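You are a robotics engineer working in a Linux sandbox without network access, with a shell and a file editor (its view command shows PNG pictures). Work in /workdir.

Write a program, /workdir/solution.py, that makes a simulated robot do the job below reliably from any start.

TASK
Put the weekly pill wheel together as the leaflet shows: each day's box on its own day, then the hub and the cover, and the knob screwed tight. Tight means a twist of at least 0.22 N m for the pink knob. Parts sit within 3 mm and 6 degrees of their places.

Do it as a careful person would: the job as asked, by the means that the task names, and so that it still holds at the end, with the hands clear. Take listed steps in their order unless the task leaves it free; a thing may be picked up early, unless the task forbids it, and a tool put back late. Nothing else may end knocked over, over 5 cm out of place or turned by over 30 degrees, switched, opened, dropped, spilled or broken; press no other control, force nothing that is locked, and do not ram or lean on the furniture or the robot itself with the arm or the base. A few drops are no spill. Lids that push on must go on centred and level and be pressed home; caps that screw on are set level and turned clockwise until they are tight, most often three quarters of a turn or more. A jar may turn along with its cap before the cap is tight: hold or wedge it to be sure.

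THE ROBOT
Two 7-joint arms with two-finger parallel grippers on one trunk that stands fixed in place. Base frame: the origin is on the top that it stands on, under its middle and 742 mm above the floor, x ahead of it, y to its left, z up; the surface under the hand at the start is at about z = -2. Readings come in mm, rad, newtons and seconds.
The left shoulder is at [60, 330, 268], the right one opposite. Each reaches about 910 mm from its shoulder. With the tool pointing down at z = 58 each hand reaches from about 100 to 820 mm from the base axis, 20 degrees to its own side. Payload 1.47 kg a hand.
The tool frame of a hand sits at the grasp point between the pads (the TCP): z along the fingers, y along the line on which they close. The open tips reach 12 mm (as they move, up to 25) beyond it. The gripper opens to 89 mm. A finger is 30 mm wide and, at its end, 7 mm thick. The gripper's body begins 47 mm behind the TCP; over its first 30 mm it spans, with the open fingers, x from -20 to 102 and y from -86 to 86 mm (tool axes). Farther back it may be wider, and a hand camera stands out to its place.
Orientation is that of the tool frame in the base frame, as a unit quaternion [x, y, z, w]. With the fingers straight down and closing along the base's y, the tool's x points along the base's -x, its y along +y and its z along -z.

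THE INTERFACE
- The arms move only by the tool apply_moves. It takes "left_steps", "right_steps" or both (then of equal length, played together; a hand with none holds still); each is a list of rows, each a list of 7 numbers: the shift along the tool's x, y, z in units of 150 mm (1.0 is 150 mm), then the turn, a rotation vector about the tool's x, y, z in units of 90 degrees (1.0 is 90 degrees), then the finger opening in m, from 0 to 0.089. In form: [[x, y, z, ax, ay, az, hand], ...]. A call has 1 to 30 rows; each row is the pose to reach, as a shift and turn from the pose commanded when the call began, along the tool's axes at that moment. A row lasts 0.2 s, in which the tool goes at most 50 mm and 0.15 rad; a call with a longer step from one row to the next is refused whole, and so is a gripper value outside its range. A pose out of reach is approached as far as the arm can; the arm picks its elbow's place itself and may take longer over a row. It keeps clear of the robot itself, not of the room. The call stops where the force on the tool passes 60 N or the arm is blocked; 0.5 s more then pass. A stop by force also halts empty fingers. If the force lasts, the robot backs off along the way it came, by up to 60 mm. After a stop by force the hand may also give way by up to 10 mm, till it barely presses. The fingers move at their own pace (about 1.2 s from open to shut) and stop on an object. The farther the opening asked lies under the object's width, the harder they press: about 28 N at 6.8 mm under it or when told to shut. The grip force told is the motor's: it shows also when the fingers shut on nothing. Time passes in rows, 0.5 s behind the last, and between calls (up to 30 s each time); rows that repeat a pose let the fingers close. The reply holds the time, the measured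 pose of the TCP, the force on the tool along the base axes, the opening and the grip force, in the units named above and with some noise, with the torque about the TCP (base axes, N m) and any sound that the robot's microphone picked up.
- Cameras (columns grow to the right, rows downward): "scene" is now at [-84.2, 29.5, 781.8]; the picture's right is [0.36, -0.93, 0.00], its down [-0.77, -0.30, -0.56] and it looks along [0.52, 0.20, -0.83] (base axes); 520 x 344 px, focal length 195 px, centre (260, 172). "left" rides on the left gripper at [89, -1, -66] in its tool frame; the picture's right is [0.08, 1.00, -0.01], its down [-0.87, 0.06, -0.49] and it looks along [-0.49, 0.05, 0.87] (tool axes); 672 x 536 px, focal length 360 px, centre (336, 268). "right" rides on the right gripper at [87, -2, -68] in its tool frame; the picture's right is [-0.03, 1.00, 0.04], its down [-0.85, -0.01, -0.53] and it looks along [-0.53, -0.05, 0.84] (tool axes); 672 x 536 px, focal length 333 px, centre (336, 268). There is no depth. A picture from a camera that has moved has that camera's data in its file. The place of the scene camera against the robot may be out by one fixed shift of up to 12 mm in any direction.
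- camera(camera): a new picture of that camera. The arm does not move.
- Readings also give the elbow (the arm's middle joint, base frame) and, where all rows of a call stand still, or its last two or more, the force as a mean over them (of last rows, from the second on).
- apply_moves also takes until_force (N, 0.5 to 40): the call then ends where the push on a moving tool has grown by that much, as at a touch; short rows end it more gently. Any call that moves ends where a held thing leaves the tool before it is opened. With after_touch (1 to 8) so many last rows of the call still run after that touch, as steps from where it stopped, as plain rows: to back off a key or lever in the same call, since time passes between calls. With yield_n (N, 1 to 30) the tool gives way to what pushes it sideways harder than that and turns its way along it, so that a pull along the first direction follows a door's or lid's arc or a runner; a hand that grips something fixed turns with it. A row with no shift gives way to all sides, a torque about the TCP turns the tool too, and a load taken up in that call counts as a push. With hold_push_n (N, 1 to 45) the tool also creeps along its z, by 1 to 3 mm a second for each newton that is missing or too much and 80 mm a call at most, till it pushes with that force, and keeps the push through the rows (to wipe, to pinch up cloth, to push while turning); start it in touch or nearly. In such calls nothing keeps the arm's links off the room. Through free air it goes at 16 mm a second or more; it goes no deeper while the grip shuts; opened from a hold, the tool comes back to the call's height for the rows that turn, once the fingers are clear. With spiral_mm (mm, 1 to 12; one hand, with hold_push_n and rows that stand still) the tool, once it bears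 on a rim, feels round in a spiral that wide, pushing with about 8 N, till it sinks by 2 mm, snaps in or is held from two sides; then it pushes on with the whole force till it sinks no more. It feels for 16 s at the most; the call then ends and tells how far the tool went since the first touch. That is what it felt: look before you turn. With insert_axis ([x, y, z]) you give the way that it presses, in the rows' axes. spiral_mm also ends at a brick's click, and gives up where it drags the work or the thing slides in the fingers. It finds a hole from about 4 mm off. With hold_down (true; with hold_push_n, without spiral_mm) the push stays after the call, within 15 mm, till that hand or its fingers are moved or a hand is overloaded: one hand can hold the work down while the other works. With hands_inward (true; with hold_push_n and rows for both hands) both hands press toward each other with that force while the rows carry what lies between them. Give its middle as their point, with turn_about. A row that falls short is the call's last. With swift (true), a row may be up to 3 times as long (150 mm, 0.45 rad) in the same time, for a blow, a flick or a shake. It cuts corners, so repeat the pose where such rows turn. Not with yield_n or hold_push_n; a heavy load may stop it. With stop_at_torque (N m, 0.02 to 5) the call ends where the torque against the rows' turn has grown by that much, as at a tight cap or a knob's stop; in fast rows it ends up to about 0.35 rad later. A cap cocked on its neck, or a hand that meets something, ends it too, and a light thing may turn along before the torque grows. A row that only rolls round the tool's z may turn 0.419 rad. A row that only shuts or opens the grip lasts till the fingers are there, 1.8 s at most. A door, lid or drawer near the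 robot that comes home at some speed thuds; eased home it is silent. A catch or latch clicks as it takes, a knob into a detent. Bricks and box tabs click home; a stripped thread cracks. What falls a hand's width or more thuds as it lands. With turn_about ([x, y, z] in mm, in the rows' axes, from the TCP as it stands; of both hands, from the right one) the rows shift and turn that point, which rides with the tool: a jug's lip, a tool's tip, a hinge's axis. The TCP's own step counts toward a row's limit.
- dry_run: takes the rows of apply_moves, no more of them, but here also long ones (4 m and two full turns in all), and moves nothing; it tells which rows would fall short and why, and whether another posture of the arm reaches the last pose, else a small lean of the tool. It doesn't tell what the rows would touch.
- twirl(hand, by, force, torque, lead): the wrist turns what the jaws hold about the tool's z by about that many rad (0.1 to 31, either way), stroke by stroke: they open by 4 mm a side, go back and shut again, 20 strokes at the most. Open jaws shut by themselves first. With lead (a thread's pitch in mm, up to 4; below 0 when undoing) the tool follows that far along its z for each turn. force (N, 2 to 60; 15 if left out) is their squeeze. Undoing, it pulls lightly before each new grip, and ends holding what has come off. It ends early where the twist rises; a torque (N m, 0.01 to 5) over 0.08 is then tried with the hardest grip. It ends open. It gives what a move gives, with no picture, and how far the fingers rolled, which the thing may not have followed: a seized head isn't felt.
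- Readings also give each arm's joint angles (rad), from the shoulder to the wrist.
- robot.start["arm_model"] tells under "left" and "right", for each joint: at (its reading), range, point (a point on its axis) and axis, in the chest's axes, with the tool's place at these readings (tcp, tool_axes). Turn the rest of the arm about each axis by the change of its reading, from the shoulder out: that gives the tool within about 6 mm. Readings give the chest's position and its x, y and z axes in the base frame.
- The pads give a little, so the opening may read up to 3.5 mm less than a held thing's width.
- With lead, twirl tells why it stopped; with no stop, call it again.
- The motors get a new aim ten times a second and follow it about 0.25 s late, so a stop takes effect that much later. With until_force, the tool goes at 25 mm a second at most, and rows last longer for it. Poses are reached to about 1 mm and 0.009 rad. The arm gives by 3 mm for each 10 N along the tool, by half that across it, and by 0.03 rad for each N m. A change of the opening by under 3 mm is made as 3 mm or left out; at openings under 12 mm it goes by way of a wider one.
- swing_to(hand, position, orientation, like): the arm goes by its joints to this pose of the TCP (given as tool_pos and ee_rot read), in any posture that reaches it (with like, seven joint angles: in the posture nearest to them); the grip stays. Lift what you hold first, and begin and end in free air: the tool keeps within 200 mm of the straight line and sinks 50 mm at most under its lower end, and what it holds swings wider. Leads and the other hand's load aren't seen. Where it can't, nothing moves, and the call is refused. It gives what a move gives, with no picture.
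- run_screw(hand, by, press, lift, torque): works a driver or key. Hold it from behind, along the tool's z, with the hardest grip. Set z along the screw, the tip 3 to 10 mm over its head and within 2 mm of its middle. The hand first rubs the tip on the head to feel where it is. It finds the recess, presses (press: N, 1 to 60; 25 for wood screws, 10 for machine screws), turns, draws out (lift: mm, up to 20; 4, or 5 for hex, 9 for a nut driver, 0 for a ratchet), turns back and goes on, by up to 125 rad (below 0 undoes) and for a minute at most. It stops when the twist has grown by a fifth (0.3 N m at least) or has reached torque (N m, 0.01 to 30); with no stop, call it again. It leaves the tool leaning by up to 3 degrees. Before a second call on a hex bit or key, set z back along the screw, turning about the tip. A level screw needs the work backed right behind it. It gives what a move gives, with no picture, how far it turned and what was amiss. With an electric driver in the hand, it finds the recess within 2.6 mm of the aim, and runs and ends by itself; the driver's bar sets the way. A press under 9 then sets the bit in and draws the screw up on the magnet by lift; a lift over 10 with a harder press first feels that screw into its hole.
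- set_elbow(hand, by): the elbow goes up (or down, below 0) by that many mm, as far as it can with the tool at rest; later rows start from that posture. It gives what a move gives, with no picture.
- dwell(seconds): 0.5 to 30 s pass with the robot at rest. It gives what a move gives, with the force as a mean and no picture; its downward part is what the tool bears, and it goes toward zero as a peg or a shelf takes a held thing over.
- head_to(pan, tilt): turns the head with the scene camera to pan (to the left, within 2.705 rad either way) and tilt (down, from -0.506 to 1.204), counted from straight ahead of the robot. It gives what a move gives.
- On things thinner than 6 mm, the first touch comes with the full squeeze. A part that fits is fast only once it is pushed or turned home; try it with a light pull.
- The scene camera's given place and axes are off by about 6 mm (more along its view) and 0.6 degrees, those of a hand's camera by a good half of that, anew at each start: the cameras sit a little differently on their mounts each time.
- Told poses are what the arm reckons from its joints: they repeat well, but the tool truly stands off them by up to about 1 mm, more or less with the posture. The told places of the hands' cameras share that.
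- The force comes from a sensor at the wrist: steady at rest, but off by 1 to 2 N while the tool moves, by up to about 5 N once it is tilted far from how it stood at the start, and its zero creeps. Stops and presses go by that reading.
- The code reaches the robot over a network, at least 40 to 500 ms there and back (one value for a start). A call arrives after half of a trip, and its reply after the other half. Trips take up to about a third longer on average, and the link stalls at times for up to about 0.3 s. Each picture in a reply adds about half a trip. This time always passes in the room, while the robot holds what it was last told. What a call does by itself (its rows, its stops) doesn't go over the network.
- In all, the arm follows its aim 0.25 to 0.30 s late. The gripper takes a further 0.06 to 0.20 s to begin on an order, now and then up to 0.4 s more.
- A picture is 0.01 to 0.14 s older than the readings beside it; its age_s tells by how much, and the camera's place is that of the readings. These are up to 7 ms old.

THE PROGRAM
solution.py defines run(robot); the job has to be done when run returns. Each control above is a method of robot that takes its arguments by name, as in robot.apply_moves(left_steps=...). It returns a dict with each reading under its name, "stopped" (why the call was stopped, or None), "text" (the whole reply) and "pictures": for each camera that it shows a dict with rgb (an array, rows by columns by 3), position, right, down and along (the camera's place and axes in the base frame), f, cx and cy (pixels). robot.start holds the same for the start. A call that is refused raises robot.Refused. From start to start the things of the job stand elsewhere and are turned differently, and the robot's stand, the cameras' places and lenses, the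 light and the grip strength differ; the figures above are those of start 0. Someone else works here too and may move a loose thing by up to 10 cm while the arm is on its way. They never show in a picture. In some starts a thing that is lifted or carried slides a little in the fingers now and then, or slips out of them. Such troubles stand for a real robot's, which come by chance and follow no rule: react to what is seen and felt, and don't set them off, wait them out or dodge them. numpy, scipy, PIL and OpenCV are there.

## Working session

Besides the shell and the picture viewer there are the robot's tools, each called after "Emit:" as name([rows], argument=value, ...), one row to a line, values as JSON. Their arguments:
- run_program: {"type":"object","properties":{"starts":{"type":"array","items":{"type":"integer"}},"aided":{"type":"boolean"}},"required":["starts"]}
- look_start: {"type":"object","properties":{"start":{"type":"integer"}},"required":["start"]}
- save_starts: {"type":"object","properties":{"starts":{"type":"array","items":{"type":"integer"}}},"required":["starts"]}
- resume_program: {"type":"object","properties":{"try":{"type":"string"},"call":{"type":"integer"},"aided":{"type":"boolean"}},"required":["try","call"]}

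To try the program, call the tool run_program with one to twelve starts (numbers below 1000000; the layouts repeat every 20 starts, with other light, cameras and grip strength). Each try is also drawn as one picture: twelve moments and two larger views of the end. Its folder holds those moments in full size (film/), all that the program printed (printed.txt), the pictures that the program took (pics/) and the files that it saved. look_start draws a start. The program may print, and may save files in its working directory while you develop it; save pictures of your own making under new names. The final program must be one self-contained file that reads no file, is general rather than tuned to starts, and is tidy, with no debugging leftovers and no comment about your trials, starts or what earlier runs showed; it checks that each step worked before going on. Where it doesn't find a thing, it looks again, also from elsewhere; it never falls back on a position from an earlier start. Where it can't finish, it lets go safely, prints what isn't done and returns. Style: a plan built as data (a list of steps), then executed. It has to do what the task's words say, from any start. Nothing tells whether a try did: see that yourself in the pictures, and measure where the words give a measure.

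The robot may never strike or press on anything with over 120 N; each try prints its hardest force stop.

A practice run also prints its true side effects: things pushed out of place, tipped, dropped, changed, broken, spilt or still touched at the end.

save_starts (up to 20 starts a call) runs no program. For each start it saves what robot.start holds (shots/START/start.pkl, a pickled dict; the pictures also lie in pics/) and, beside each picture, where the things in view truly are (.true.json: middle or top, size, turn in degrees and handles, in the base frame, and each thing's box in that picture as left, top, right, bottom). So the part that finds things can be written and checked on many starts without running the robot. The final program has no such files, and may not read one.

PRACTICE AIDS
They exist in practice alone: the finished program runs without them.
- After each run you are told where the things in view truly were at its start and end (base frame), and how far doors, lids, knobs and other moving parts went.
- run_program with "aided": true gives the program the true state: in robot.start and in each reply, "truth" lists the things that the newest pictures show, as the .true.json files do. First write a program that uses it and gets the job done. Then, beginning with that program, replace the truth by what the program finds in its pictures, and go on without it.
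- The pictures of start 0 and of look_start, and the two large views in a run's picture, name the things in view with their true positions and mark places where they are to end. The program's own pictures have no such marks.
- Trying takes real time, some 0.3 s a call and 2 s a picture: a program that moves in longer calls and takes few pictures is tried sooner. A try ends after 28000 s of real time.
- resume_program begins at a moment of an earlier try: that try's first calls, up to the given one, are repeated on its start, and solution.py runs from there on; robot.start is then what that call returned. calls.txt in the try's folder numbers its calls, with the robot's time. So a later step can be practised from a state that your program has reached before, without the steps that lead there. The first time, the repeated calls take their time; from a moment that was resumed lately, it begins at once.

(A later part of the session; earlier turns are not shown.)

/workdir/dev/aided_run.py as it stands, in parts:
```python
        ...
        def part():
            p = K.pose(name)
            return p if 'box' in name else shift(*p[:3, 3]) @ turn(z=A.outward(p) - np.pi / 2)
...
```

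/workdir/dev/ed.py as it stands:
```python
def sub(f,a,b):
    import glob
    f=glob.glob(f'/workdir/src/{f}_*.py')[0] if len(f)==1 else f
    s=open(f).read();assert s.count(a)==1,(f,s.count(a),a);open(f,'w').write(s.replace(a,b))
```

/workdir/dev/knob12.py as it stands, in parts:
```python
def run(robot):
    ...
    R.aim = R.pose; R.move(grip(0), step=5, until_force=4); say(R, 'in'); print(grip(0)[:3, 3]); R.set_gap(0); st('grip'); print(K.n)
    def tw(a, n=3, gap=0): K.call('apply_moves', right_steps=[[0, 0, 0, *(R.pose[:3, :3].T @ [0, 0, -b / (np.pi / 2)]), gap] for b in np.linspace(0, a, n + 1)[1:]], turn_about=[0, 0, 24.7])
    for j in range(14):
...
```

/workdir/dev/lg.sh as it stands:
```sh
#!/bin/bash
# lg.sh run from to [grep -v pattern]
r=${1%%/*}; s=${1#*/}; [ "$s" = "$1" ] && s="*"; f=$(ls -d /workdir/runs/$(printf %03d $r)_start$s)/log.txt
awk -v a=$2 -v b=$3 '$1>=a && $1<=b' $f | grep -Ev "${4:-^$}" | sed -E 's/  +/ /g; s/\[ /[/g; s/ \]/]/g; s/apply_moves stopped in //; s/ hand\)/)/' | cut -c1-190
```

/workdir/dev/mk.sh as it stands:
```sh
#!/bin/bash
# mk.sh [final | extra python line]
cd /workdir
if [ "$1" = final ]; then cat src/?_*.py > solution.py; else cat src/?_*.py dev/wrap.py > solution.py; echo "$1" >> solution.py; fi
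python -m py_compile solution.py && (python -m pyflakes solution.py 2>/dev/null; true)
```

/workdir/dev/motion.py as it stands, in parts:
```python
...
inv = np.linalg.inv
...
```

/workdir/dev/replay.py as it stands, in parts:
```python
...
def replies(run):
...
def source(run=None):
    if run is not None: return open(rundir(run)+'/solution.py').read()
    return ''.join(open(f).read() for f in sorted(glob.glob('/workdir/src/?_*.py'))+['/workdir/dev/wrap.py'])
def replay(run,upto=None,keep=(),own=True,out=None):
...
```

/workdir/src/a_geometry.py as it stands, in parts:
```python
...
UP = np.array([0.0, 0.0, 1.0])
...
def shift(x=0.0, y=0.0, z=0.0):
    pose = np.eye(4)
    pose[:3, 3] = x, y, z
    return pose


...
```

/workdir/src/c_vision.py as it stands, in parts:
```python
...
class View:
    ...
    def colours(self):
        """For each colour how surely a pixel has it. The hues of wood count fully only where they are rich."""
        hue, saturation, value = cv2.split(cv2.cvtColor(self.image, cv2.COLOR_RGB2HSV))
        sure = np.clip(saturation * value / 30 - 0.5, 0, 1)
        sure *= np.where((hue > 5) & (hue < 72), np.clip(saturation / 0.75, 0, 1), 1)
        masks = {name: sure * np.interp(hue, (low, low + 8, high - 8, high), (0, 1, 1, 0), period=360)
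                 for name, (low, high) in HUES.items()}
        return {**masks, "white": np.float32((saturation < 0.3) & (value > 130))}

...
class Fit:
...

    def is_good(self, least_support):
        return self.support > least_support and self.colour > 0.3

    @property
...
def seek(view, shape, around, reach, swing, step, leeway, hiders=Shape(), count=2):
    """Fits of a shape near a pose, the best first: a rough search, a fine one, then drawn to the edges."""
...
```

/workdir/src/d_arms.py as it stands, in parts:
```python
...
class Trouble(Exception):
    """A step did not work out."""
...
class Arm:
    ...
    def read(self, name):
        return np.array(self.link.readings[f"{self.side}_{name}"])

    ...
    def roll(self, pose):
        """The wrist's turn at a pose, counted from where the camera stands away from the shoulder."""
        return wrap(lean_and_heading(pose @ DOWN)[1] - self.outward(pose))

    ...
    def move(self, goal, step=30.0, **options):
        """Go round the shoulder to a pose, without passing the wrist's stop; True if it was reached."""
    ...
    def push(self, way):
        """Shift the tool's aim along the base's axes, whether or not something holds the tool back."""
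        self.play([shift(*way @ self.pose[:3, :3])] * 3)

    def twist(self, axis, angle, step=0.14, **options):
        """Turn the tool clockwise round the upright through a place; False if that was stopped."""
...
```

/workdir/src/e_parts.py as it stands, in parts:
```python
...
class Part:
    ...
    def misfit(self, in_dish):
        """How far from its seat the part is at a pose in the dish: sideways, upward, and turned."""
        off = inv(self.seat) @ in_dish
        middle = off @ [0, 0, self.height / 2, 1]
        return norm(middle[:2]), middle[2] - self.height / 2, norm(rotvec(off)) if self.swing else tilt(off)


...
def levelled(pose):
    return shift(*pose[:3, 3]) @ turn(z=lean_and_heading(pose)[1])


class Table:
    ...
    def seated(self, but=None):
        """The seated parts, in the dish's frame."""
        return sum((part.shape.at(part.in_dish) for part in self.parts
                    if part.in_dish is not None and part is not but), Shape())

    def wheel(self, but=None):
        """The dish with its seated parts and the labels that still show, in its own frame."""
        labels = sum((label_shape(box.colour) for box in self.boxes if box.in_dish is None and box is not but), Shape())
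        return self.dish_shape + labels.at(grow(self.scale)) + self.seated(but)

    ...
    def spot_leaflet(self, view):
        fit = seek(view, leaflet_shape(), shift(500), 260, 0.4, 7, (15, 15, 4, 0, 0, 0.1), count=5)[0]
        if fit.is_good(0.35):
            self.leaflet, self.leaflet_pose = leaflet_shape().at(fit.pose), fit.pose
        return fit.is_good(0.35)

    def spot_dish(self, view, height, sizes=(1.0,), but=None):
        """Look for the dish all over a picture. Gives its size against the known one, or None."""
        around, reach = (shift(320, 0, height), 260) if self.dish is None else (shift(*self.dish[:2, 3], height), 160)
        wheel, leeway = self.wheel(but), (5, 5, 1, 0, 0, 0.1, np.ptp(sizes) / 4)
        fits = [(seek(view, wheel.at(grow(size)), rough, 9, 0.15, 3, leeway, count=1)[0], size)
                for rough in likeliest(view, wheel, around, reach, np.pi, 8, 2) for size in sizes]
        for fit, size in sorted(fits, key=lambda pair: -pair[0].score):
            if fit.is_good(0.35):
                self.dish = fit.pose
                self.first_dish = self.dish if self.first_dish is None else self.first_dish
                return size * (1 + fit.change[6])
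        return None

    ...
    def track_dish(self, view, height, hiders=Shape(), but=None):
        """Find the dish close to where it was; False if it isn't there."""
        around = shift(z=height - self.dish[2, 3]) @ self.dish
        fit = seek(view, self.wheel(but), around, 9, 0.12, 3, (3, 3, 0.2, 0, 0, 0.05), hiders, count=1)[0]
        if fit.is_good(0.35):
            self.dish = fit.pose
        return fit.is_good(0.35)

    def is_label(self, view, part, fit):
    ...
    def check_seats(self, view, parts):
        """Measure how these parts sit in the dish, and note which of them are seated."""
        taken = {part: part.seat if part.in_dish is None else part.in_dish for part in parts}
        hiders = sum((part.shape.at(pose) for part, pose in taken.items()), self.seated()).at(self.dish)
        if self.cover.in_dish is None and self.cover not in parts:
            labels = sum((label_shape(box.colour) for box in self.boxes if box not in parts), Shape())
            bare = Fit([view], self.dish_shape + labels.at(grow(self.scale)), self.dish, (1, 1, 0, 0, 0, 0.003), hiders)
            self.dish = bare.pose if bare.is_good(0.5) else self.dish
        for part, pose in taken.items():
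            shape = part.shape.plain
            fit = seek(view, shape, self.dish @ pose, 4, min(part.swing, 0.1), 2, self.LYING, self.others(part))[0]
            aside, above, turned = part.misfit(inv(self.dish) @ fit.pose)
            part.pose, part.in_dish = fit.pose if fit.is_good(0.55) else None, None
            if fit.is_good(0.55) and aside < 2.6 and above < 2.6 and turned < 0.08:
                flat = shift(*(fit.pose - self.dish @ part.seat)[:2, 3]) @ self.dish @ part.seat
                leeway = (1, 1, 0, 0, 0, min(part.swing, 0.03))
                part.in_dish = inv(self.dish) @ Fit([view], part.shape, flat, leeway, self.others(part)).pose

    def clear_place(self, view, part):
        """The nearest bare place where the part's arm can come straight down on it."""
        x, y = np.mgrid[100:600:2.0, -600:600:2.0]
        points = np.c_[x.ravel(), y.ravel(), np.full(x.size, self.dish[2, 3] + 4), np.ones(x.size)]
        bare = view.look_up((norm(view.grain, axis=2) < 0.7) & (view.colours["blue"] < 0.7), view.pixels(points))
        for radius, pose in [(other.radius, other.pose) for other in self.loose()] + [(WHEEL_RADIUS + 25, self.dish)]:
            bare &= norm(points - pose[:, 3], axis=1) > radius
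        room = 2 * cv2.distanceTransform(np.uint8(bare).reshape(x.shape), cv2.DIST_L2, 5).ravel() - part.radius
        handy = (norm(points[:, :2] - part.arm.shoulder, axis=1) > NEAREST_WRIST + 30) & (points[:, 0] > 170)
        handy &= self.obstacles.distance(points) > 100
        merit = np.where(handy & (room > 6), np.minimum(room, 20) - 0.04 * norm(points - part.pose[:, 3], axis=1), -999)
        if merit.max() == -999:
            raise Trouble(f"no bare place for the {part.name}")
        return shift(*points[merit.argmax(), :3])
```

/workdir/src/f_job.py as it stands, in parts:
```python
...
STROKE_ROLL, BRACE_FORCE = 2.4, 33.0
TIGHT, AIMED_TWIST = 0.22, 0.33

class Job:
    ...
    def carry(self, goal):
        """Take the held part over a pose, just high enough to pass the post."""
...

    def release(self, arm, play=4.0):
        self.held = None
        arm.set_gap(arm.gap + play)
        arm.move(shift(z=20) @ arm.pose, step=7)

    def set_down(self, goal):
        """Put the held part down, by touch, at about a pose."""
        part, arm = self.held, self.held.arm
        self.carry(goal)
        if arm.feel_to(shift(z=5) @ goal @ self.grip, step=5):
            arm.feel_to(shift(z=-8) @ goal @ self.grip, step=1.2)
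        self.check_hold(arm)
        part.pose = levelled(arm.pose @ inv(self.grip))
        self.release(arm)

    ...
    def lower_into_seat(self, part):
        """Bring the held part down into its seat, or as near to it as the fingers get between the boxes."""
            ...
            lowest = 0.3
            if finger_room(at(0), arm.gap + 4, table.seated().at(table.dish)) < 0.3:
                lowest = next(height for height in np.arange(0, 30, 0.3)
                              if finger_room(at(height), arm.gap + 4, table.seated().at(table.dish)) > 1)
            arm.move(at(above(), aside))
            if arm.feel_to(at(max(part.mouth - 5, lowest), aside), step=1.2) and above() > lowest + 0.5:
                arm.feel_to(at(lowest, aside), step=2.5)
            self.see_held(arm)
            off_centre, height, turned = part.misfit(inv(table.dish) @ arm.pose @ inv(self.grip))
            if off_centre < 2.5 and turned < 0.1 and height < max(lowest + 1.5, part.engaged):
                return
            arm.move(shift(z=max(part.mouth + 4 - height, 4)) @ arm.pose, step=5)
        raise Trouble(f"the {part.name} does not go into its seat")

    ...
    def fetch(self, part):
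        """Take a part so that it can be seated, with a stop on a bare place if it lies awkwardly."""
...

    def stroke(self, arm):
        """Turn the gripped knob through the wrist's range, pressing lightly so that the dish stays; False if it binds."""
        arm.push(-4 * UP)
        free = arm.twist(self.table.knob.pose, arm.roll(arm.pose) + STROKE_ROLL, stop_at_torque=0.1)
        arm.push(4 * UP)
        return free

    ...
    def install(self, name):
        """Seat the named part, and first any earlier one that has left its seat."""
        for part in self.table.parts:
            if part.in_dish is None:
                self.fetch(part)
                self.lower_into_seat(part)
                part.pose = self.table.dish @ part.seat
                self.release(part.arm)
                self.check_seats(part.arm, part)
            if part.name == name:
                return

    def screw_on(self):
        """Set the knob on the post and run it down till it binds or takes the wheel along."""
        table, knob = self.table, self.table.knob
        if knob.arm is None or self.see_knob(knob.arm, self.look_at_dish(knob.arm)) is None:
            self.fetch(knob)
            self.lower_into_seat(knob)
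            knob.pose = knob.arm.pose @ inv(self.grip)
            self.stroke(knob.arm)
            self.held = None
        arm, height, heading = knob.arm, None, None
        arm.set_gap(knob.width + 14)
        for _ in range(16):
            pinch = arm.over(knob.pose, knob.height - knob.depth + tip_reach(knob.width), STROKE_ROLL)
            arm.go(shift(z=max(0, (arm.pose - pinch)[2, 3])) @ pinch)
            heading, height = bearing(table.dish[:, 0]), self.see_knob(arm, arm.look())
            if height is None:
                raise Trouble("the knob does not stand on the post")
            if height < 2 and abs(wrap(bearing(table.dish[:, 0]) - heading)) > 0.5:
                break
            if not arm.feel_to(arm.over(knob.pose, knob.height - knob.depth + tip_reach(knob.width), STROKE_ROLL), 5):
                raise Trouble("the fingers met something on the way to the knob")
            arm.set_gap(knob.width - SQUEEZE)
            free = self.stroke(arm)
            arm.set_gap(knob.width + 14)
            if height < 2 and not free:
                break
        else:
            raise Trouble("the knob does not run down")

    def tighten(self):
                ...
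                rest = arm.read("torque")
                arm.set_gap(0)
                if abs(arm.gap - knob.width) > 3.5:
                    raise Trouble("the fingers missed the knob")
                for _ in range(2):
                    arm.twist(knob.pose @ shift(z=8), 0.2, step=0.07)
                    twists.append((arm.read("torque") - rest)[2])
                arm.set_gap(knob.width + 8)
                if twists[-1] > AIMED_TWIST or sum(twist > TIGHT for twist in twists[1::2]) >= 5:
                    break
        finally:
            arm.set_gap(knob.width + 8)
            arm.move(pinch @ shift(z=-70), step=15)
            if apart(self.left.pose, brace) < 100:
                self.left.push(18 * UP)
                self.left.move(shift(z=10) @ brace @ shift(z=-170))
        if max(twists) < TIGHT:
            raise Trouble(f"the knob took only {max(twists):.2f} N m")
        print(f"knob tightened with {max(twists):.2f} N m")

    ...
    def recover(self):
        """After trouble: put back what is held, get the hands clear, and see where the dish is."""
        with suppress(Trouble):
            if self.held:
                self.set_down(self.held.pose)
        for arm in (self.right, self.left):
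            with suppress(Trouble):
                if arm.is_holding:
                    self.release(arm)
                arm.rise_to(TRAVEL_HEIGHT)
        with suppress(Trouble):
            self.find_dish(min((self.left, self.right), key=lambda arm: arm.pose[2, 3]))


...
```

```bash
cd /workdir && python - <<'EOF'
exec(open('dev/ed.py').read())
sub('c','''    def is_good(self, least_support):
        return self.support > least_support and self.colour > 0.3
''','''    def is_good(self, least_support, least_colour=0.3):
        return self.support > least_support and self.colour > least_colour
''')
sub('c','''np.clip(saturation * value / 30 - 0.5, 0, 1)''','''np.clip(saturation * value / 20 - 0.5, 0, 1)''')
sub('e','''            if fit.is_good(0.35):
                self.dish = fit.pose
                self.first_dish = self.dish if self.first_dish is None else self.first_dish
                return''','''            if self.accept_dish(fit):
                return''')
sub('e','''        fit = seek(view, self.wheel(but), around, 9, 0.12, 3, (3, 3, 0.2, 0, 0, 0.05), hiders, count=1)[0]
        if fit.is_good(0.35):
            self.dish = fit.pose
        return fit.is_good(0.35)
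''','''        return self.accept_dish(seek(view, self.wheel(but), around, 9, 0.12, 3, (3, 3, 0.2, 0, 0, 0.05), hiders, 1)[0])
''')
sub('e','''    def spot_dish(''','''    def accept_dish(self, fit):
        """Note the dish's pose if the fit is good; through the cover the colours are pale."""
        if not fit.is_good(0.45, 0.3 if self.hub.in_dish is None else 0.12):
            return False
        self.dish, self.first_dish = fit.pose, fit.pose if self.first_dish is None else self.first_dish
        return True

    def spot_dish(''')
s=open('src/e_parts.py').read()
a=s.index('        for part, pose in taken.items():\n            shape = part.shape.plain');b=s.index('    def clear_place')
s=s[:a]+'''        for part, in_dish in taken.items():
            shape, pose, others, swing = part.shape.plain, self.dish @ in_dish, self.others(part), min(part.swing, 0.1)
            flat = seek(view, shape, pose, 2, swing / 2, 2, (1, 1, 0.2, 0, 0, swing / 3), others, count=1)[0]
            free = seek(view, shape, pose, 6, swing, 2, self.LYING, others)[0]
            if flat.support == 0 and part.in_dish is not None:
                continue
            fit = free if free.support > flat.support + 0.08 else flat
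            aside, above, turned = part.misfit(inv(self.dish) @ fit.pose)
            part.pose, part.in_dish = fit.pose if fit.is_good(0.55) else None, None
            if fit.is_good(0.55) and aside < 2.6 and above < 2.6 and turned < 0.08:
                part.in_dish = inv(self.dish) @ flat.pose

'''+s[b:]
open('src/e_parts.py','w').write(s)
sub('e','''note which of them are seated."""''','''note which are seated; a hidden one stays as it was."""''')
sub('f','''            if part.in_dish is None:
                self.fetch(part)
                self.lower_into_seat(part)
                part.pose = self.table.dish @ part.seat
                self.release(part.arm)
''','''            if part.in_dish is None and part.pose is not None and self.is_engaged(part, part.pose):
                with suppress(Trouble):
                    self.check_seats(part.arm, part)
            if part.in_dish is None:
                self.fetch(part)
                self.lower_into_seat(part)
                self.release(part.arm)
''')
sub('f','''    def release(self, arm, play=4.0):
        self.held = None
''','''    def is_engaged(self, part, pose, height=0.0):
        """Whether a part at this pose is in its pocket or on the post, no higher than it needs to be."""
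        aside, above, turned = part.misfit(inv(self.table.dish) @ pose)
        return aside < 2.5 and turned < 0.1 and above < max(height + 1.5, part.engaged)

    def release(self, arm, play=4.0):
        if self.held:
            self.held.pose, self.held = levelled(arm.pose @ inv(self.grip)), None
''')
sub('f','''        part.pose = levelled(arm.pose @ inv(self.grip))
        self.release(arm)''','''        self.release(arm)''')
sub('f','''        part, arm = self.held, self.held.arm
        self.carry(goal)''','''        arm = self.held.arm
        self.carry(goal)''')
sub('f','''            off_centre, height, turned = part.misfit(inv(table.dish) @ arm.pose @ inv(self.grip))
            if off_centre < 2.5 and turned < 0.1 and height < max(lowest + 1.5, part.engaged):
                return
            arm.move(shift(z=max(part.mouth + 4 - height, 4)) @ arm.pose, step=5)''','''            if self.is_engaged(part, arm.pose @ inv(self.grip), lowest):
                return
            arm.move(shift(z=max(part.mouth + 4 - above(), 4)) @ arm.pose, step=5)''')
sub('f','''            if self.held:
                self.set_down(self.held.pose)''','''            if self.held and not self.is_engaged(self.held, self.held.arm.pose @ inv(self.grip)):
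                self.set_down(self.held.pose)''')
EOF
dev/mk.sh; dev/lg.sh 39/36 309 333; dev/lg.sh 39/0 122 149
```

```text
 309 track_dish True at [303.9 65.8 -8.4] tilt 0.0/0 err [0.9 0.8 -0.4] 0.3 yaw -134.0 scores 72/69
 309 spot knob True at [388.5 -322. -4.2] tilt 0.0/0 err [-0.5 1. -0.2] yaw 134.0 scores 71/100 2/11
 312 spot knob True at [388.8 -322.9 -4.] tilt 0.0/0 err [-0.2 0.1 0.] yaw 134.0 scores 77/100 25/100
 315 # row 11 (right): touch 
 316 pick knob lean 0.00 True roll -0.02 gap -0.42 room 127.68
 320 track_dish True at [303.6 64.8 -8.6] tilt 0.0/0 err [0.6 -0.2 -0.6] 0.4 yaw -134.0 scores 66/38
 320 see_held at [304.8 65.1 57.4] tilt 0.3/0 err [-0.2 -0.9 0.4] yaw -30.0 in tool [-0.7 -0. 30.1] misfit [1.23 20.13 0.01] sc 0.82 scores 82/100 46/100
 322 # row 13 (right): touch 
 323 track_dish False at [303.6 64.8 -8.6] tilt 0.0/0 err [-0.4 -0.2 -0.6] 0.4 yaw -134.0 scores 65/27
 323 TROUBLE see_held the dish is not where it was
 323 TROUBLE screw_on the dish is not where it was
 323 > recover t=523.5
 323 > set_down t=523.5
 327 # row 2 (right): touch 
 330 > find_dish right t=537.4
 333 track_dish False at [303.6 64.8 -8.6] tilt 0.0/1 err [-86.4 388.8 -8.6] -163.6 yaw 30.0 scores 5/8
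 333 spot_dish None at [303.6 64.8 -8.6] tilt 0.0/1 err [-86.4 388.8 -8.6] -163.6 yaw 30.0 scores 15/13 13/11 10/13 9/13
 122 track_dish True at [255.6 44.4 -2.] tilt 0.0/0 err [0.6 -0.6 -0.] -0.0 yaw -91.0 scores 84/100
 122 check_seats at [255.7 44.4 -2.] tilt 0.0/0 err [0.7 -0.6 -0.] -0.0 yaw -91.0 | red[0.09 -1.09 0.01] at [201.1 45.5 2.3] tilt 0.5/0 err [-0.1 0.5 -0.7] -0.6 scores 93/100 92/100
 122 > install purple box t=224.4
 124 clear_place [344. 348. 1.97]
 127 spot purple box True at [248.6 346.6 1.3] tilt 0.0/0 err [0.6 -0.4 -0.7] 0.3 scores 82/100 81/100
 131 pick purple box lean 0.11 False roll 0.25 gap 0.27 room 17.51
 131 > move_aside purple box t=238.8
 131 > set_down t=238.8
 135 # row 8 (left): touch 
 142 spot purple box True at [343.5 348. 1.6] tilt 0.0/0 err [0.5 0. -0.4] -0.4 scores 81/100
 146 pick purple box lean 0.00 True roll -0.07 gap 0.17 room 46.72
 149 track_dish True at [255.8 44.3 -2.1] tilt 0.0/0 err [0.8 -0.7 -0.1] -0.1 yaw -91.0 scores 84/100
 149 see_held at [220.4 2.6 70.1] tilt 1.3/1 err [-0.4 0.4 -0.9] -0.4 in tool [-5.7 0.4 43.8] misfit [0.35 66.78 0.02] sc 0.83 scores 84/100 83/100
```

Emit:
run_program(starts=[36,0], aided=true)

```text
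start 36: the program ran to its end; ended at 813 s after 436 calls; force stops 0; side effects: none; picture: runs/040_start36/film.png
truly, at the start (base frame, mm): pill wheel dish middle [303.0, 67.0, 20.0], turned -134.0 degrees; red day box middle [464.0, 233.0, 8.0], turned -147.0 degrees; orange day box middle [291.0, 219.0, 8.0], turned 87.0 degrees; yellow day box middle [360.0, 342.0, 8.0], turned 122.0 degrees; green day box middle [309.0, 308.0, 8.0], turned -106.0 degrees; teal day box middle [434.0, 350.0, 8.0], turned 84.0 degrees; blue day box middle [360.0, 237.0, 8.0], turned -176.0 degrees; purple day box middle [357.0, 410.0, 8.0], turned -105.0 degrees; gray hub middle [294.0, -309.0, 9.0], turned 124.0 degrees; clear cover middle [337.0, -180.0, 6.0], turned 4.0 degrees; pink knob middle [389.0, -323.0, 5.0], turned 134.0 degrees; pill wheel leaflet middle [623.0, 59.0, 124.0], turned -87.0 degrees; cover tray middle [341.0, -209.0, -3.0], turned -86.0 degrees; day box tray middle [370.0, 328.0, -3.0], turned -89.0 degrees; blue pajama top middle [324.0, 601.0, 21.0], its own corners (two of the hem, then the upper outer ends) [[348.0, 612.0, 4.0], [325.0, 620.0, -7.0], [258.0, 685.0, -7.0], [357.0, 503.0, 7.0]], the middle of its top edge [274.0, 580.0, -7.0], 22% lying open
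truly, at the end (base frame, mm): pill wheel dish middle [277.0, 56.0, 20.0], turned -165.0 degrees; red day box middle [265.0, 101.0, 9.0], turned -165.0 degrees; orange day box middle [305.0, 94.0, 9.0], turned 143.0 degrees; yellow day box middle [324.0, 58.0, 9.0], turned 92.0 degrees; green day box middle [308.0, 20.0, 9.0], turned 40.0 degrees; teal day box middle [268.0, 10.0, 9.0], turned -11.0 degrees; blue day box middle [235.0, 35.0, 9.0], turned -62.0 degrees; purple day box middle [234.0, 76.0, 9.0], turned -114.0 degrees; clear cover middle [277.0, 56.0, 27.0], turned 5.0 degrees; pink knob middle [277.0, 56.0, 47.0], turned 162.0 degrees; day box tray middle [370.0, 328.0, -3.0], turned -89.0 degrees; cover tray middle [341.0, -204.0, -3.0], turned -86.0 degrees; blue pajama top middle [324.0, 601.0, 21.0], its own corners (two of the hem, then the upper outer ends) [[348.0, 612.0, 4.0], [325.0, 620.0, -7.0], [258.0, 685.0, -7.0], [357.0, 503.0, 7.0]], the middle of its top edge [274.0, 580.0, -7.0], 22% lying open
knob tightened with 0.42 N m
the pill wheel is put together

start 0: the program ran to its end; ended at 856 s after 428 calls; force stops 0; side effects: none; picture: runs/040_start0/film.png
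truly, at the start (base frame, mm): pill wheel dish middle [255.0, 46.0, 30.0], turned -91.0 degrees; red day box middle [330.0, 207.0, 17.0], turned 87.0 degrees; orange day box middle [311.0, 299.0, 17.0], turned -120.0 degrees; yellow day box middle [328.0, 398.0, 17.0], turned -176.0 degrees; green day box middle [400.0, 290.0, 17.0], turned 131.0 degrees; teal day box middle [402.0, 229.0, 17.0], turned 16.0 degrees; blue day box middle [249.0, 185.0, 17.0], turned -122.0 degrees; purple day box middle [248.0, 347.0, 17.0], turned -94.0 degrees; gray hub middle [264.0, -285.0, 17.0], turned 76.0 degrees; clear cover middle [356.0, -175.0, 14.0], turned 21.0 degrees; pink knob middle [352.0, -305.0, 13.0], turned 150.0 degrees; pill wheel leaflet middle [571.0, 63.0, 131.0], turned -87.0 degrees; cover tray middle [344.0, -201.0, 3.0], turned -103.0 degrees; day box tray middle [320.0, 297.0, 4.0], turned -89.0 degrees; blue pajama top middle [287.0, 577.0, 28.0], its own corners (two of the hem, then the upper outer ends) [[311.0, 588.0, 10.0], [289.0, 596.0, -1.0], [223.0, 662.0, -1.0], [319.0, 479.0, 14.0]], the middle of its top edge [237.0, 557.0, 0.0], 22% lying open
truly, at the end (base frame, mm): pill wheel dish middle [246.0, 28.0, 30.0], turned -95.0 degrees; red day box middle [191.0, 33.0, 18.0], turned -96.0 degrees; orange day box middle [216.0, 74.0, 18.0], turned -147.0 degrees; yellow day box middle [263.0, 80.0, 18.0], turned 161.0 degrees; green day box middle [298.0, 47.0, 18.0], turned 110.0 degrees; teal day box middle [293.0, 0.0, 18.0], turned 58.0 degrees; blue day box middle [253.0, -25.0, 18.0], turned 7.0 degrees; purple day box middle [208.0, -12.0, 18.0], turned -44.0 degrees; gray hub middle [245.0, 29.0, 18.0], turned 132.0 degrees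; clear cover middle [246.0, 29.0, 39.0], turned 47.0 degrees; pink knob middle [246.0, 28.0, 62.0], turned 125.0 degrees; day box tray middle [320.0, 297.0, 4.0], turned -89.0 degrees; cover tray middle [345.0, -201.0, 4.0], turned -103.0 degrees; blue pajama top middle [287.0, 577.0, 28.0], its own corners (two of the hem, then the upper outer ends) [[311.0, 588.0, 10.0], [289.0, 596.0, -1.0], [223.0, 662.0, -1.0], [319.0, 479.0, 14.0]], the middle of its top edge [237.0, 557.0, 0.0], 22% lying open; pill wheel leaflet middle [571.0, 63.0, 131.0], turned -87.0 degrees
knob tightened with 0.42 N m
the pill wheel is put together
```

```bash
cd /workdir && n=$(grep '> screw_on' runs/040_start36/log.txt | awk '{print $1}'); dev/lg.sh 40/36 $((n+8)) 999 | sed -E 's/ tilt [0-9.]*\/0//; s/scores //; s/(see_knob [^ ]*) at \[[^]]*\]/\1/; s/track_dish True at/dish/'
```

```text
 264 spot knob True at [389.2 -323. -4.1] err [0.2 0. -0.1] yaw 134.0 81/100 80/100 24/100
 268 pick knob lean 0.00 True roll -0.02 gap -0.04 room 128.04
 272 dish [302.2 63.9 -8.5] err [-0.8 -1.1 -0.5] 0.7 yaw -136.0 66/53 66/51
 272 see_held at [301.5 61.1 55.3] tilt 0.2/1 err [-0.5 -0.9 -0.7] yaw -31.0 in tool [-0. -0.4 31.8] misfit [2.87 18.55 0.] sc 0.80 80/100 75/100
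 274 # row 12 (right): touch 
 275 dish [302.2 65. -8.4] err [-0.8 0. -0.4] 0.0 yaw -135.0 63/37
 275 see_held at [301.9 65.2 44.2] err [-1.1 -0.8 -0.8] yaw -31.0 in tool [-0.1 0.3 32.1] misfit [0.37 7.37 0.] sc 0.81 81/100
 278 twist True F [-0.9 0.5 5.6] T [-0.17 0.28 0.02] [54.0, -137.0]
 283 dish [300.6 65.6 -8.4] err [-0.4 -0.4 -0.4] -0.1 yaw -137.0 59/34 27/36
 283 see_knob 6.25 err [-0.3 -0.3 -0.9] yaw 55.0 82/100 81/100
 288 twist True F [-0.8 -0.7 5.2] T [-0.08 -0.17 0.02] [140.0, -141.0]
 293 dish [298.3 62.5 -8.5] err [-0.7 -0.5 -0.5] 0.0 yaw -140.0 57/34 26/35
 293 see_knob 5.49 err [-0.6 -0.4 -0.8] yaw 140.0 84/100 83/100
 298 twist True F [-0.5 0.3 5.] T [-0.12 -0.19 0.02] [-135.0, -144.0]
 303 dish [295.8 60.3 -8.5] err [-0.2 -0.7 -0.5] 0.2 yaw -143.0 58/31 25/33
 303 see_knob 4.64 err [-0.1 -0.6 -0.6] yaw -135.0 84/100
 308 twist True F [0.3 -0.1 4.4] T [-0.15 0.05 0.03] [-49.0, -146.0]
 313 dish [293.8 58. -8.7] err [-0.2 0. -0.7] 0.3 yaw -147.0 58/32 25/33
 313 see_knob 3.68 err [0. 0.1 -0.8] yaw -50.0 85/100 84/100
 318 twist True F [0.1 0.8 3.8] T [0.11 -0.22 0.04] [36.0, -150.0]
 323 dish [291.3 55.5 -8.5] err [-0.7 -0.5 -0.5] -0.1 yaw -150.0 58/35 24/29
 323 see_knob 2.85 err [-0.4 -0.5 -1.4] yaw 36.0 84/100
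 328 twist True F [0.6 -0.9 4.5] T [0.12 0.1 0.03] [121.0, -152.0]
 333 dish [288.9 53.3 -8.6] err [-0.1 -0.7 -0.6] 0.0 yaw -152.0 55/40 28/34
 333 see_knob 2.25 err [-0.1 -0.7 -1.1] yaw 121.0 83/100
 338 twist True F [-0.8 0.1 4.5] T [-0.1 0.04 0.03] [-154.0, -157.0]
 343 dish [285.5 51.2 -8.5] err [-0.5 -0.8 -0.5] 0.7 yaw -158.0 55/30 25/29
 343 see_knob 1.51 err [-0.5 -0.8 -0.8] yaw -155.0 85/100 84/100
 348 twist True F [-1.2 -0.9 5.5] T [-0.1 0.09 0.04] [-69.0, -158.0]
 353 dish [283.3 51.3 -8.7] err [-0.7 0.3 -0.7] 0.0 yaw -158.0 54/30 27/32
 353 see_knob 0.53 err [-0.5 0.2 -0.9] yaw -69.0 86/100
 358 twist True F [0.8 -0.1 5.] T [-0.18 0.13 0.04] [16.0, -160.0]
 363 dish [280. 50.5 -8.7] err [-1. -0.5 -0.7] 0.2 yaw -160.0 55/32 26/31
 363 see_knob -0.39 err [-0.7 -0.4 -0.8] yaw 16.0 82/100 29/67
 367 # row 8 (right): the torque grew by the amount asked 
 367 twist False F [-0.1 -0.4 1.] T [-0.17 0.02 0.02] [-40.0, -165.0]
 369 > tighten t=699.7
 374 dish [282.6 50.2 -7.9] err [0.6 0.2 0.1] 0.0 yaw -165.0 57/59 27/60
 374 see_knob -0.44 err [0.7 0.1 -0.1] yaw -40.0 79/100
 378 > brace t=714.1
 382 # row 5 (left): touch 
 391 twist True F [2.6 0.7 -1.] T [0.02 0.02 0.04] [-52.0, -165.0]
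 392 twist True F [2.5 -0.1 -0.1] T [-0.13 -0.01 0.04] [-63.0, -165.0]
 396 twist True F [2.6 0.4 -0.7] T [0.04 -0.02 0.04] [-74.0, -165.0]
 397 twist True F [4.1 1.9 -0.9] T [0.27 0.08 0.02] [-86.0, -165.0]
 401 twist True F [3.1 0.4 -0.5] T [0.04 0.06 0.09] [-97.0, -166.0]
 402 twist True F [2.6 0.1 -0.7] T [0.02 -0.02 0.13] [-108.0, -166.0]
 406 twist True F [-1.3 -0.7 -0.9] T [0.1 -0.02 0.1] [-120.0, -166.0]
 407 twist True F [2.9 1.6 -0.8] T [-0.04 -0.01 0.12] [-131.0, -166.0]
 411 twist True F [-0.1 -0.2 -0.8] T [0.09 0.05 0.25] [-142.0, -166.0]
 412 twist True F [1. -1.7 0.2] T [0.19 -0.05 0.06] [-154.0, -166.0]
 416 twist True F [2.5 0.1 -1.2] T [0.07 0.02 0.23] [-165.0, -166.0]
 417 twist True F [2.7 -0.5 -1.] T [0.07 0.03 0.32] [-176.0, -166.0]
 421 twist True F [-1.7 -0.5 -1.] T [0.09 -0.03 0.31] [173.0, -166.0]
 422 twist True F [0.1 2.3 -0.7] T [0.1 -0.04 0.39] [161.0, -166.0]
 426 > inspect t=798.0
 432 dish [277.4 55.6 -7.9] err [0.4 -0.4 0.1] 0.2 yaw -165.0 55/59 18/44
 432 check_seats at [277.4 55.6 -7.9] err [0.4 -0.4 0.1] 0.2 yaw -165.0 | cov[0.09 0.03 0.] at [277.5 55.6 17.] tilt 0.0/0 err [0.5 -0.4 0.] 74/100 73/100
 434 dish [277.3 55.5 -8.1] err [0.3 -0.5 -0.1] 0.2 yaw -165.0 61/59
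 434 check_seats at [277.3 55.5 -8.1] err [0.3 -0.5 -0.1] 0.2 yaw -165.0 | kno[0.2 -0.07 0.] at [277.5 55.4 37.1] tilt 0.0/0 err [0.5 -0.6 0.1] yaw 162.0 81/100 80/100
 436 cpu 34.69
```

View /workdir/runs/040_start36/film.png

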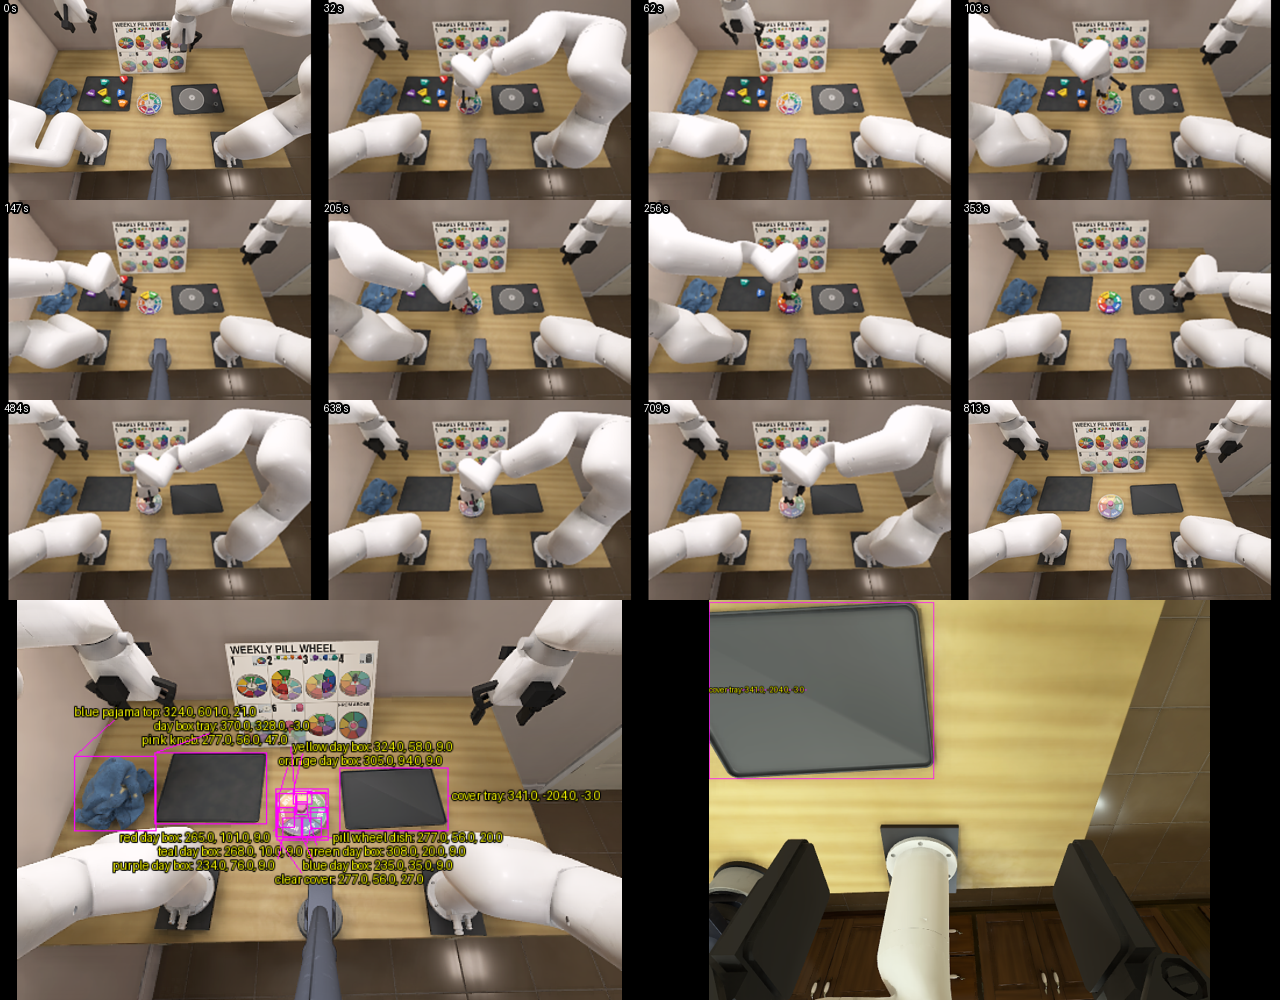

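```bash
cd /workdir && cat dev/knob12.py | cut -c1-220 | head -70; python - <<'EOF'
import sys;sys.path.insert(0,'/workdir/dev')
from replay import *
from scipy.spatial.transform import Rotation
np.set_printoptions(suppress=True,precision=2,linewidth=200)
for run in('40/36','40/0'):
  R=replies(run);o_=[]
  for i,(n,kw,o) in enumerate(R):
    if 'turn_about' in kw and 'stop_at_torque' not in kw:
        M=Rotation.from_quat(o['right_ee_rot']).as_matrix();o_.append([o['right_torque'][2],*(o['right_torque']@M)])
  print(np.array(o_).T)
print(R[-12][2]['text'][:1500])
EOF
```

```text
def run(robot):
    K = Link(robot); L, R = Arm(K, 'left'), Arm(K, 'right')
    def st(tag):
        Y = [K.T[n]['yaw'] for n in ('pink knob', 'pill wheel dish', 'clear cover')]
        print(tag, R.read('wrist_force'), R.read('torque')[2], 'L', L.read('wrist_force')[2], 'rel', (Y[1] - Y[0]) % 360, Y[1:], K.T['pill wheel dish']['centre'][:2])
    s = .93; d = K.pose('pill wheel dish'); al = np.radians(90)
    R.set_gap(44); R.move(shift(z=40) @ R.aim)
    def grip(back): return shift(*K.pose('pink knob')[:2, 3], d[2, 3] + 49 * s + 8) @ turn(z=al + np.pi + .2) @ turn(y=np.radians(25)) @ shift(0, 0, tip_reach(30) + back) @ DOWN
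    R.move(grip(50))
    gap = 89
    def brace(back, up):
        return shift(*d[:3, 3]) @ turn(z=al) @ shift(6, 0, 36.5 * s + up) @ turn(y=np.radians(38)) @ shift(-15, 0, tip_reach(gap) + back) @ DOWN
    L.set_gap(gap); L.swing(brace(170, 10))
    L.move(brace(0, 8), step=20); say(L, 'near'); f0 = np.array(L.read('wrist_force')); L.move(brace(0, -4), step=2, until_force=3); say(L, 'touch'); print(brace(0, 0)[:3, 3])
    for i in range(6):
        f = L.read('wrist_force') - f0
        step = np.r_[f[:2] * .4, max(-4, (f[2] - 35) * .3)]
        K.call('apply_moves', left_steps=[[*(L.pose[:3, :3].T @ step / 150), 0, 0, 0, .089]] * 2)
    say(L, 'held')
    R.aim = R.pose; R.move(grip(0), step=5, until_force=4); say(R, 'in'); print(grip(0)[:3, 3]); R.set_gap(0); st('grip'); print(K.n)
    def tw(a, n=3, gap=0): K.call('apply_moves', right_steps=[[0, 0, 0, *(R.pose[:3, :3].T @ [0, 0, -b / (np.pi / 2)]), gap] for b in np.linspace(0, a, n + 1)[1:]], turn_about=[0, 0, 24.7])
    for j in range(14):
        tw(.2); st('t'); tw(.2); st('t')
        if R.read('torque')[2] > .42: break
        R.aim = R.pose; R.set_gap(38); R.move(grip(0)); R.set_gap(0)
    print(K.n)
    for j in range(4): tw(-.1); st('undo')
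[[ 0.04  0.04  0.04  0.02  0.09  0.13  0.1   0.12  0.25  0.06  0.23  0.32  0.31  0.39]
 [-0.04  0.01  0.   -0.13 -0.09 -0.04 -0.02 -0.03 -0.15 -0.02 -0.12 -0.18 -0.1  -0.15]
 [-0.02  0.13 -0.04 -0.25 -0.04 -0.02 -0.1   0.04 -0.09 -0.2  -0.07 -0.06 -0.09 -0.11]
 [-0.03 -0.05 -0.04  0.04 -0.06 -0.12 -0.1  -0.12 -0.2  -0.06 -0.2  -0.27 -0.29 -0.36]]
[[-0.06 -0.04  0.02 -0.03  0.04  0.15  0.23  0.19  0.36  0.27  0.18  0.33]
 [ 0.    0.04 -0.21  0.02 -0.05 -0.06 -0.09 -0.13 -0.02 -0.07 -0.01 -0.14]
 [ 0.05  0.04  0.04  0.01  0.04  0.16  0.07  0.19  0.16  0.06  0.02  0.08]
 [ 0.07  0.03  0.08  0.02 -0.02 -0.14 -0.21 -0.15 -0.39 -0.26 -0.19 -0.3 ]]
t: 835.5
left_tool_pos: [250.0, 23.3, 54.9]
left_ee_rot: [0.699, 0.632, -0.245, 0.227]
left_wrist_force: [-3.3, -1.0, 33.1]
left_mean force: [-3.73, -0.4, 34.3]
left_torque: [0.21, 0.19, -0.19]
left_finger_gap: 89.5
left_gripper_force: 1.7
left_joint angles: [0.888, -0.063, 0.016, 2.78, 1.794, 0.461, 0.681]
left_elbow: [81.0, 303.0, 563.9]
right_tool_pos: [246.9, 13.7, 81.3]
right_ee_rot: [-0.584, 0.782, 0.13, 0.176]
right_wrist_force: [5.4, 2.4, 0.1]
right_mean force: [6.16, 2.8, -0.37]
right_torque: [-0.08, 0.02, 0.33]
right_finger_gap: 34.0
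right_gripper_force: 27.7
right_joint angles: [1.251, -0.082, -0.021, 2.773, 1.066, 0.023, 2.026]
right_elbow: [69.9, -304.0, 564.0]
right joints allow a turn about the tool's z of: [1.047, -6.283]
chest position: [-0.0, -0.2, 268.0]
chest axes: [[1.0, 0.0, 0.0002], [0.0, 1.0, 0.0], [-0.0002, 0.0, 1.0]]
head pan, tilt: [0.372, 0.974]
```

```bash
cd /workdir && grep -E '^(t|grip|undo) ' runs/035*/printed.txt | cut -c1-100 | awk '{printf "%s | ", $0; if (NR%2==0) print ""}' | head -20; python - <<'EOF'
import sys;sys.path.insert(0,'/workdir/dev')
from replay import *
np.set_printoptions(suppress=True,precision=3,linewidth=200)
for run in('40/36','40/0'):
  R=replies(run)
  for mean in(0,1):
    A=np.array([[*o['right_wrist_force'],*o['right_torque']] for n,kw,o in R[30:190] if ('right_mean force' in o)==mean and n!='camera']);print(len(A),A.std(0) if len(A) else '')
  A=np.array([[*o['right_wrist_force'],*o['right_torque']] for n,kw,o in R[30:190] if n=='camera']);print(len(A),A.std(0),np.corrcoef(A.T)[[0,1],[4,3]])
EOF
```

```text
103 [0.138 0.115 0.132 0.018 0.021 0.005]
26 [0.149 0.135 0.119 0.02  0.024 0.005]Traceback (most recent call last):
  File "<stdin>", line 8, in <module>
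KeyError: 'right_wrist_force'
```

```bash
cd /workdir && ls -d runs/03[0-5]*; grep -l '^undo' runs/*/printed.txt | tail -2; f=$(grep -l '^undo' runs/*/printed.txt | tail -1); grep -E '^(t|grip|undo) ' $f | sed -E 's/ +/ /g; s/ L .* rel/ rel/; s/(rel [0-9.]*).*/\1/' | awk '{printf "%s | ", $0; if (NR%4==0) print ""}' | head -20; python - <<'EOF'
import sys;sys.path.insert(0,'/workdir/dev')
from replay import *
np.set_printoptions(suppress=True,precision=2,linewidth=200)
R=replies('40/36')
for i in range(409,426):
    n,kw,o=R[i];print(i,'twist' if 'turn_about' in kw else '',o['right_wrist_force'],o.get('right_mean force'),o['right_torque'],o['left_wrist_force'],o['left_torque'],o['right_finger_gap'])
EOF
```

```text
runs/030_start16
runs/031_start16
runs/032_start36
runs/033_start36
runs/035_start16
runs/033_start36/printed.txt
grip [-2.0, 0.0, 2.5] -0.01 rel 15.0 | t [-1.2, 3.1, 2.3] 0.08 rel 26.0 | t [-2.1, -0.7, 2.3] 0.02 rel 38.0 | t [-0.2, 0.5, -0.1] 0.04 rel 49.0 | 
t [2.1, 2.1, -0.1] 0.02 rel 60.0 | t [1.6, 0.9, 2.6] 0.05 rel 72.0 | t [3.2, 2.7, -0.1] 0.06 rel 83.0 | t [2.0, 0.9, -0.3] 0.08 rel 94.0 | 
t [2.2, -0.2, 0.0] 0.16 rel 106.0 | t [2.7, 0.6, -0.2] 0.19 rel 117.0 | t [2.9, 1.2, -0.1] 0.22 rel 128.0 | t [3.1, 0.4, -0.6] 0.26 rel 139.0 | 
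t [3.1, 0.3, -0.1] 0.27 rel 151.0 | t [3.4, -0.2, -0.4] 0.33 rel 161.0 | t [3.0, -0.5, -0.3] 0.4 rel 172.0 | t [4.4, 2.5, -0.5] 0.3 rel 176.0 | 
t [4.6, 1.3, -0.5] 0.49 rel 184.0 | undo [2.4, 2.9, -0.3] -0.5 rel 181.0 | undo [1.6, 2.8, -0.2] -0.45 rel 175.0 | undo [1.2, 2.8, -0.1] -0.37 rel 170.0 | 
undo [0.7, 3.0, -0.2] -0.36 rel 164.0 | 409  [0.1, 0.1, -0.7] None [0.04, 0.03, 0.02] [0.1, 0.1, 32.5] [0.12, 0.41, -0.02] 37.7
410  [0.2, 0.4, -0.6] [0.38, 0.34, -0.71] [0.0, 0.01, 0.02] [0.2, 0.2, 32.6] [0.11, 0.42, -0.04] 29.5
411 twist [-0.1, -0.2, -0.8] [-0.19, -0.43, -0.82] [0.09, 0.05, 0.25] [0.3, 0.1, 32.4] [0.11, 0.41, -0.06] 29.5
412 twist [1.0, -1.7, 0.2] [2.09, 0.17, -0.52] [0.19, -0.05, 0.06] [0.4, 0.4, 32.2] [0.09, 0.45, -0.12] 29.5
413  [-0.1, 0.0, -0.7] [0.18, -0.06, -0.96] [0.06, -0.01, 0.01] [0.2, 0.3, 32.5] [0.11, 0.4, -0.08] 37.7
414  [0.2, 0.1, -1.0] None [0.06, 0.04, 0.02] [0.1, 0.0, 32.3] [0.12, 0.41, -0.06] 37.7
415  [0.0, 0.1, -1.0] [0.04, 0.0, -0.95] [0.06, 0.0, -0.02] [0.1, 0.2, 32.4] [0.1, 0.41, -0.03] 29.3
416 twist [2.5, 0.1, -1.2] [2.43, 0.05, -1.23] [0.07, 0.02, 0.23] [0.1, 0.1, 32.4] [0.12, 0.4, -0.09] 29.3
417 twist [2.7, -0.5, -1.0] [3.03, 0.41, -0.89] [0.07, 0.03, 0.32] [0.3, 0.0, 31.9] [0.11, 0.4, -0.19] 29.3
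418  [0.3, 0.2, -0.8] [1.02, 0.24, -1.16] [0.03, 0.04, 0.03] [0.1, 0.1, 32.2] [0.12, 0.38, -0.13] 37.2
419  [-0.4, -0.1, -1.0] None [0.08, -0.04, -0.03] [0.0, 0.1, 32.0] [0.09, 0.39, -0.08] 37.2
420  [-2.8, -0.6, -0.2] [-1.65, -0.47, -0.38] [0.09, 0.03, 0.03] [0.0, 0.2, 32.2] [0.11, 0.39, -0.06] 29.3
421 twist [-1.7, -0.5, -1.0] [-1.59, -0.35, -1.08] [0.09, -0.03, 0.31] [0.2, 0.3, 32.0] [0.09, 0.38, -0.14] 29.3
422 twist [0.1, 2.3, -0.7] [-0.84, -0.01, -0.53] [0.1, -0.04, 0.39] [-0.1, 0.7, 33.0] [0.1, 0.33, -0.16] 29.3
423  [-0.2, 0.1, -1.3] [-0.36, 0.07, -1.3] [0.07, -0.04, -0.02] [0.3, 0.2, 32.1] [0.11, 0.38, -0.17] 37.7
424  [-0.2, -0.2, -1.0] None [0.1, 0.0, -0.01] [0.1, 0.2, 31.9] [0.1, 0.36, -0.11] 37.7
425  [-0.3, -0.4, -1.1] [-0.26, -0.42, -1.13] [0.14, -0.01, -0.01] [0.4, 0.5, 0.3] [-0.02, 0.06, -0.01] 37.7
```

```bash
cd /workdir && python - <<'EOF'
exec(open('dev/ed.py').read())
sub('f','''        arm.push(-4 * UP)
        free = arm.twist(self.table.knob.pose, arm.roll(arm.pose) + STROKE_ROLL, stop_at_torque=0.1)
''','''        back, before = np.clip((home - self.table.dish)[:2, 3], -5, 5), arm.pose
        arm.push(np.r_[back, -4])
        axis = shift(*(arm.pose - before)[:3, 3]) @ self.table.knob.pose
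        free = arm.twist(axis, arm.roll(arm.pose) + STROKE_ROLL, stop_at_torque=0.1)
''')
sub('f','''    def stroke(self, arm):
        """Turn the gripped knob through the wrist's range, pressing lightly so that the dish stays; False if it binds."""''','''    def stroke(self, arm, home):
        """Turn the gripped knob through the wrist's range, keeping the dish down at home; False if it binds."""''')
sub('f','''            self.stroke(knob.arm)
''','''            self.stroke(knob.arm, table.dish)
''')
sub('f','''        arm, height, heading = knob.arm, None, None''','''        arm, home = knob.arm, table.dish''')
sub('f','''self.stroke(arm)''','''self.stroke(arm, home)''')
sub('f','''                if twists[-1] > AIMED_TWIST or sum(twist > TIGHT for twist in twists[1::2]) >= 5:''','''                reached = sorted(twists)[-2]
                if reached > AIMED_TWIST or sum(twist > TIGHT for twist in twists[1::2]) >= 5:''')
sub('f','''        if max(twists) < TIGHT:
            raise Trouble(f"the knob took only {max(twists):.2f} N m")
        print(f"knob tightened with {max(twists):.2f} N m")''','''        if reached < TIGHT:
            raise Trouble(f"the knob took only {reached:.2f} N m")
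        print(f"knob tightened with {reached:.2f} N m")''')
sub('f','0.22, 0.33','0.22, 0.32')
EOF
cat > dev/res.py <<'EOF'
"""res.py run : a short digest of each try of a run"""
import sys,glob,re;sys.path.insert(0,'/workdir/dev')
from replay import *
for d in sorted(glob.glob(f'/workdir/runs/{int(sys.argv[1]):03d}_*'),key=os.path.getmtime):
    s=d.split('start')[-1];L=open(d+'/log.txt').read().split('\n');R=replies(f'{sys.argv[1]}/{s}')
    tw=[o['right_torque'][2] for n,kw,o in R if 'turn_about' in kw and 'stop_at_torque' not in kw]
    print(f'== {s}: aside',sum('> move_aside' in l for l in L),'finds',sum('> find ' in l for l in L),'held looks',sum(' see_held at' in l for l in L),'strokes',sum('stop_at_torque' in kw for n,kw,o in R),'twists',len(tw),tw[-8:])
    for l in L:
        if re.search(r'^ *\d+  TROUBLE|REFUSED|!!|left the tool|short|sound|blocked|thud|crack|over 60',l) or ('#' in l and not re.search('touch|torque grew',l)): print('  ',re.sub(r' +',' ',re.sub(r'at \[.*?\| ','',l))[:170])
EOF
dev/mk.sh
```

```text
(no output)
```

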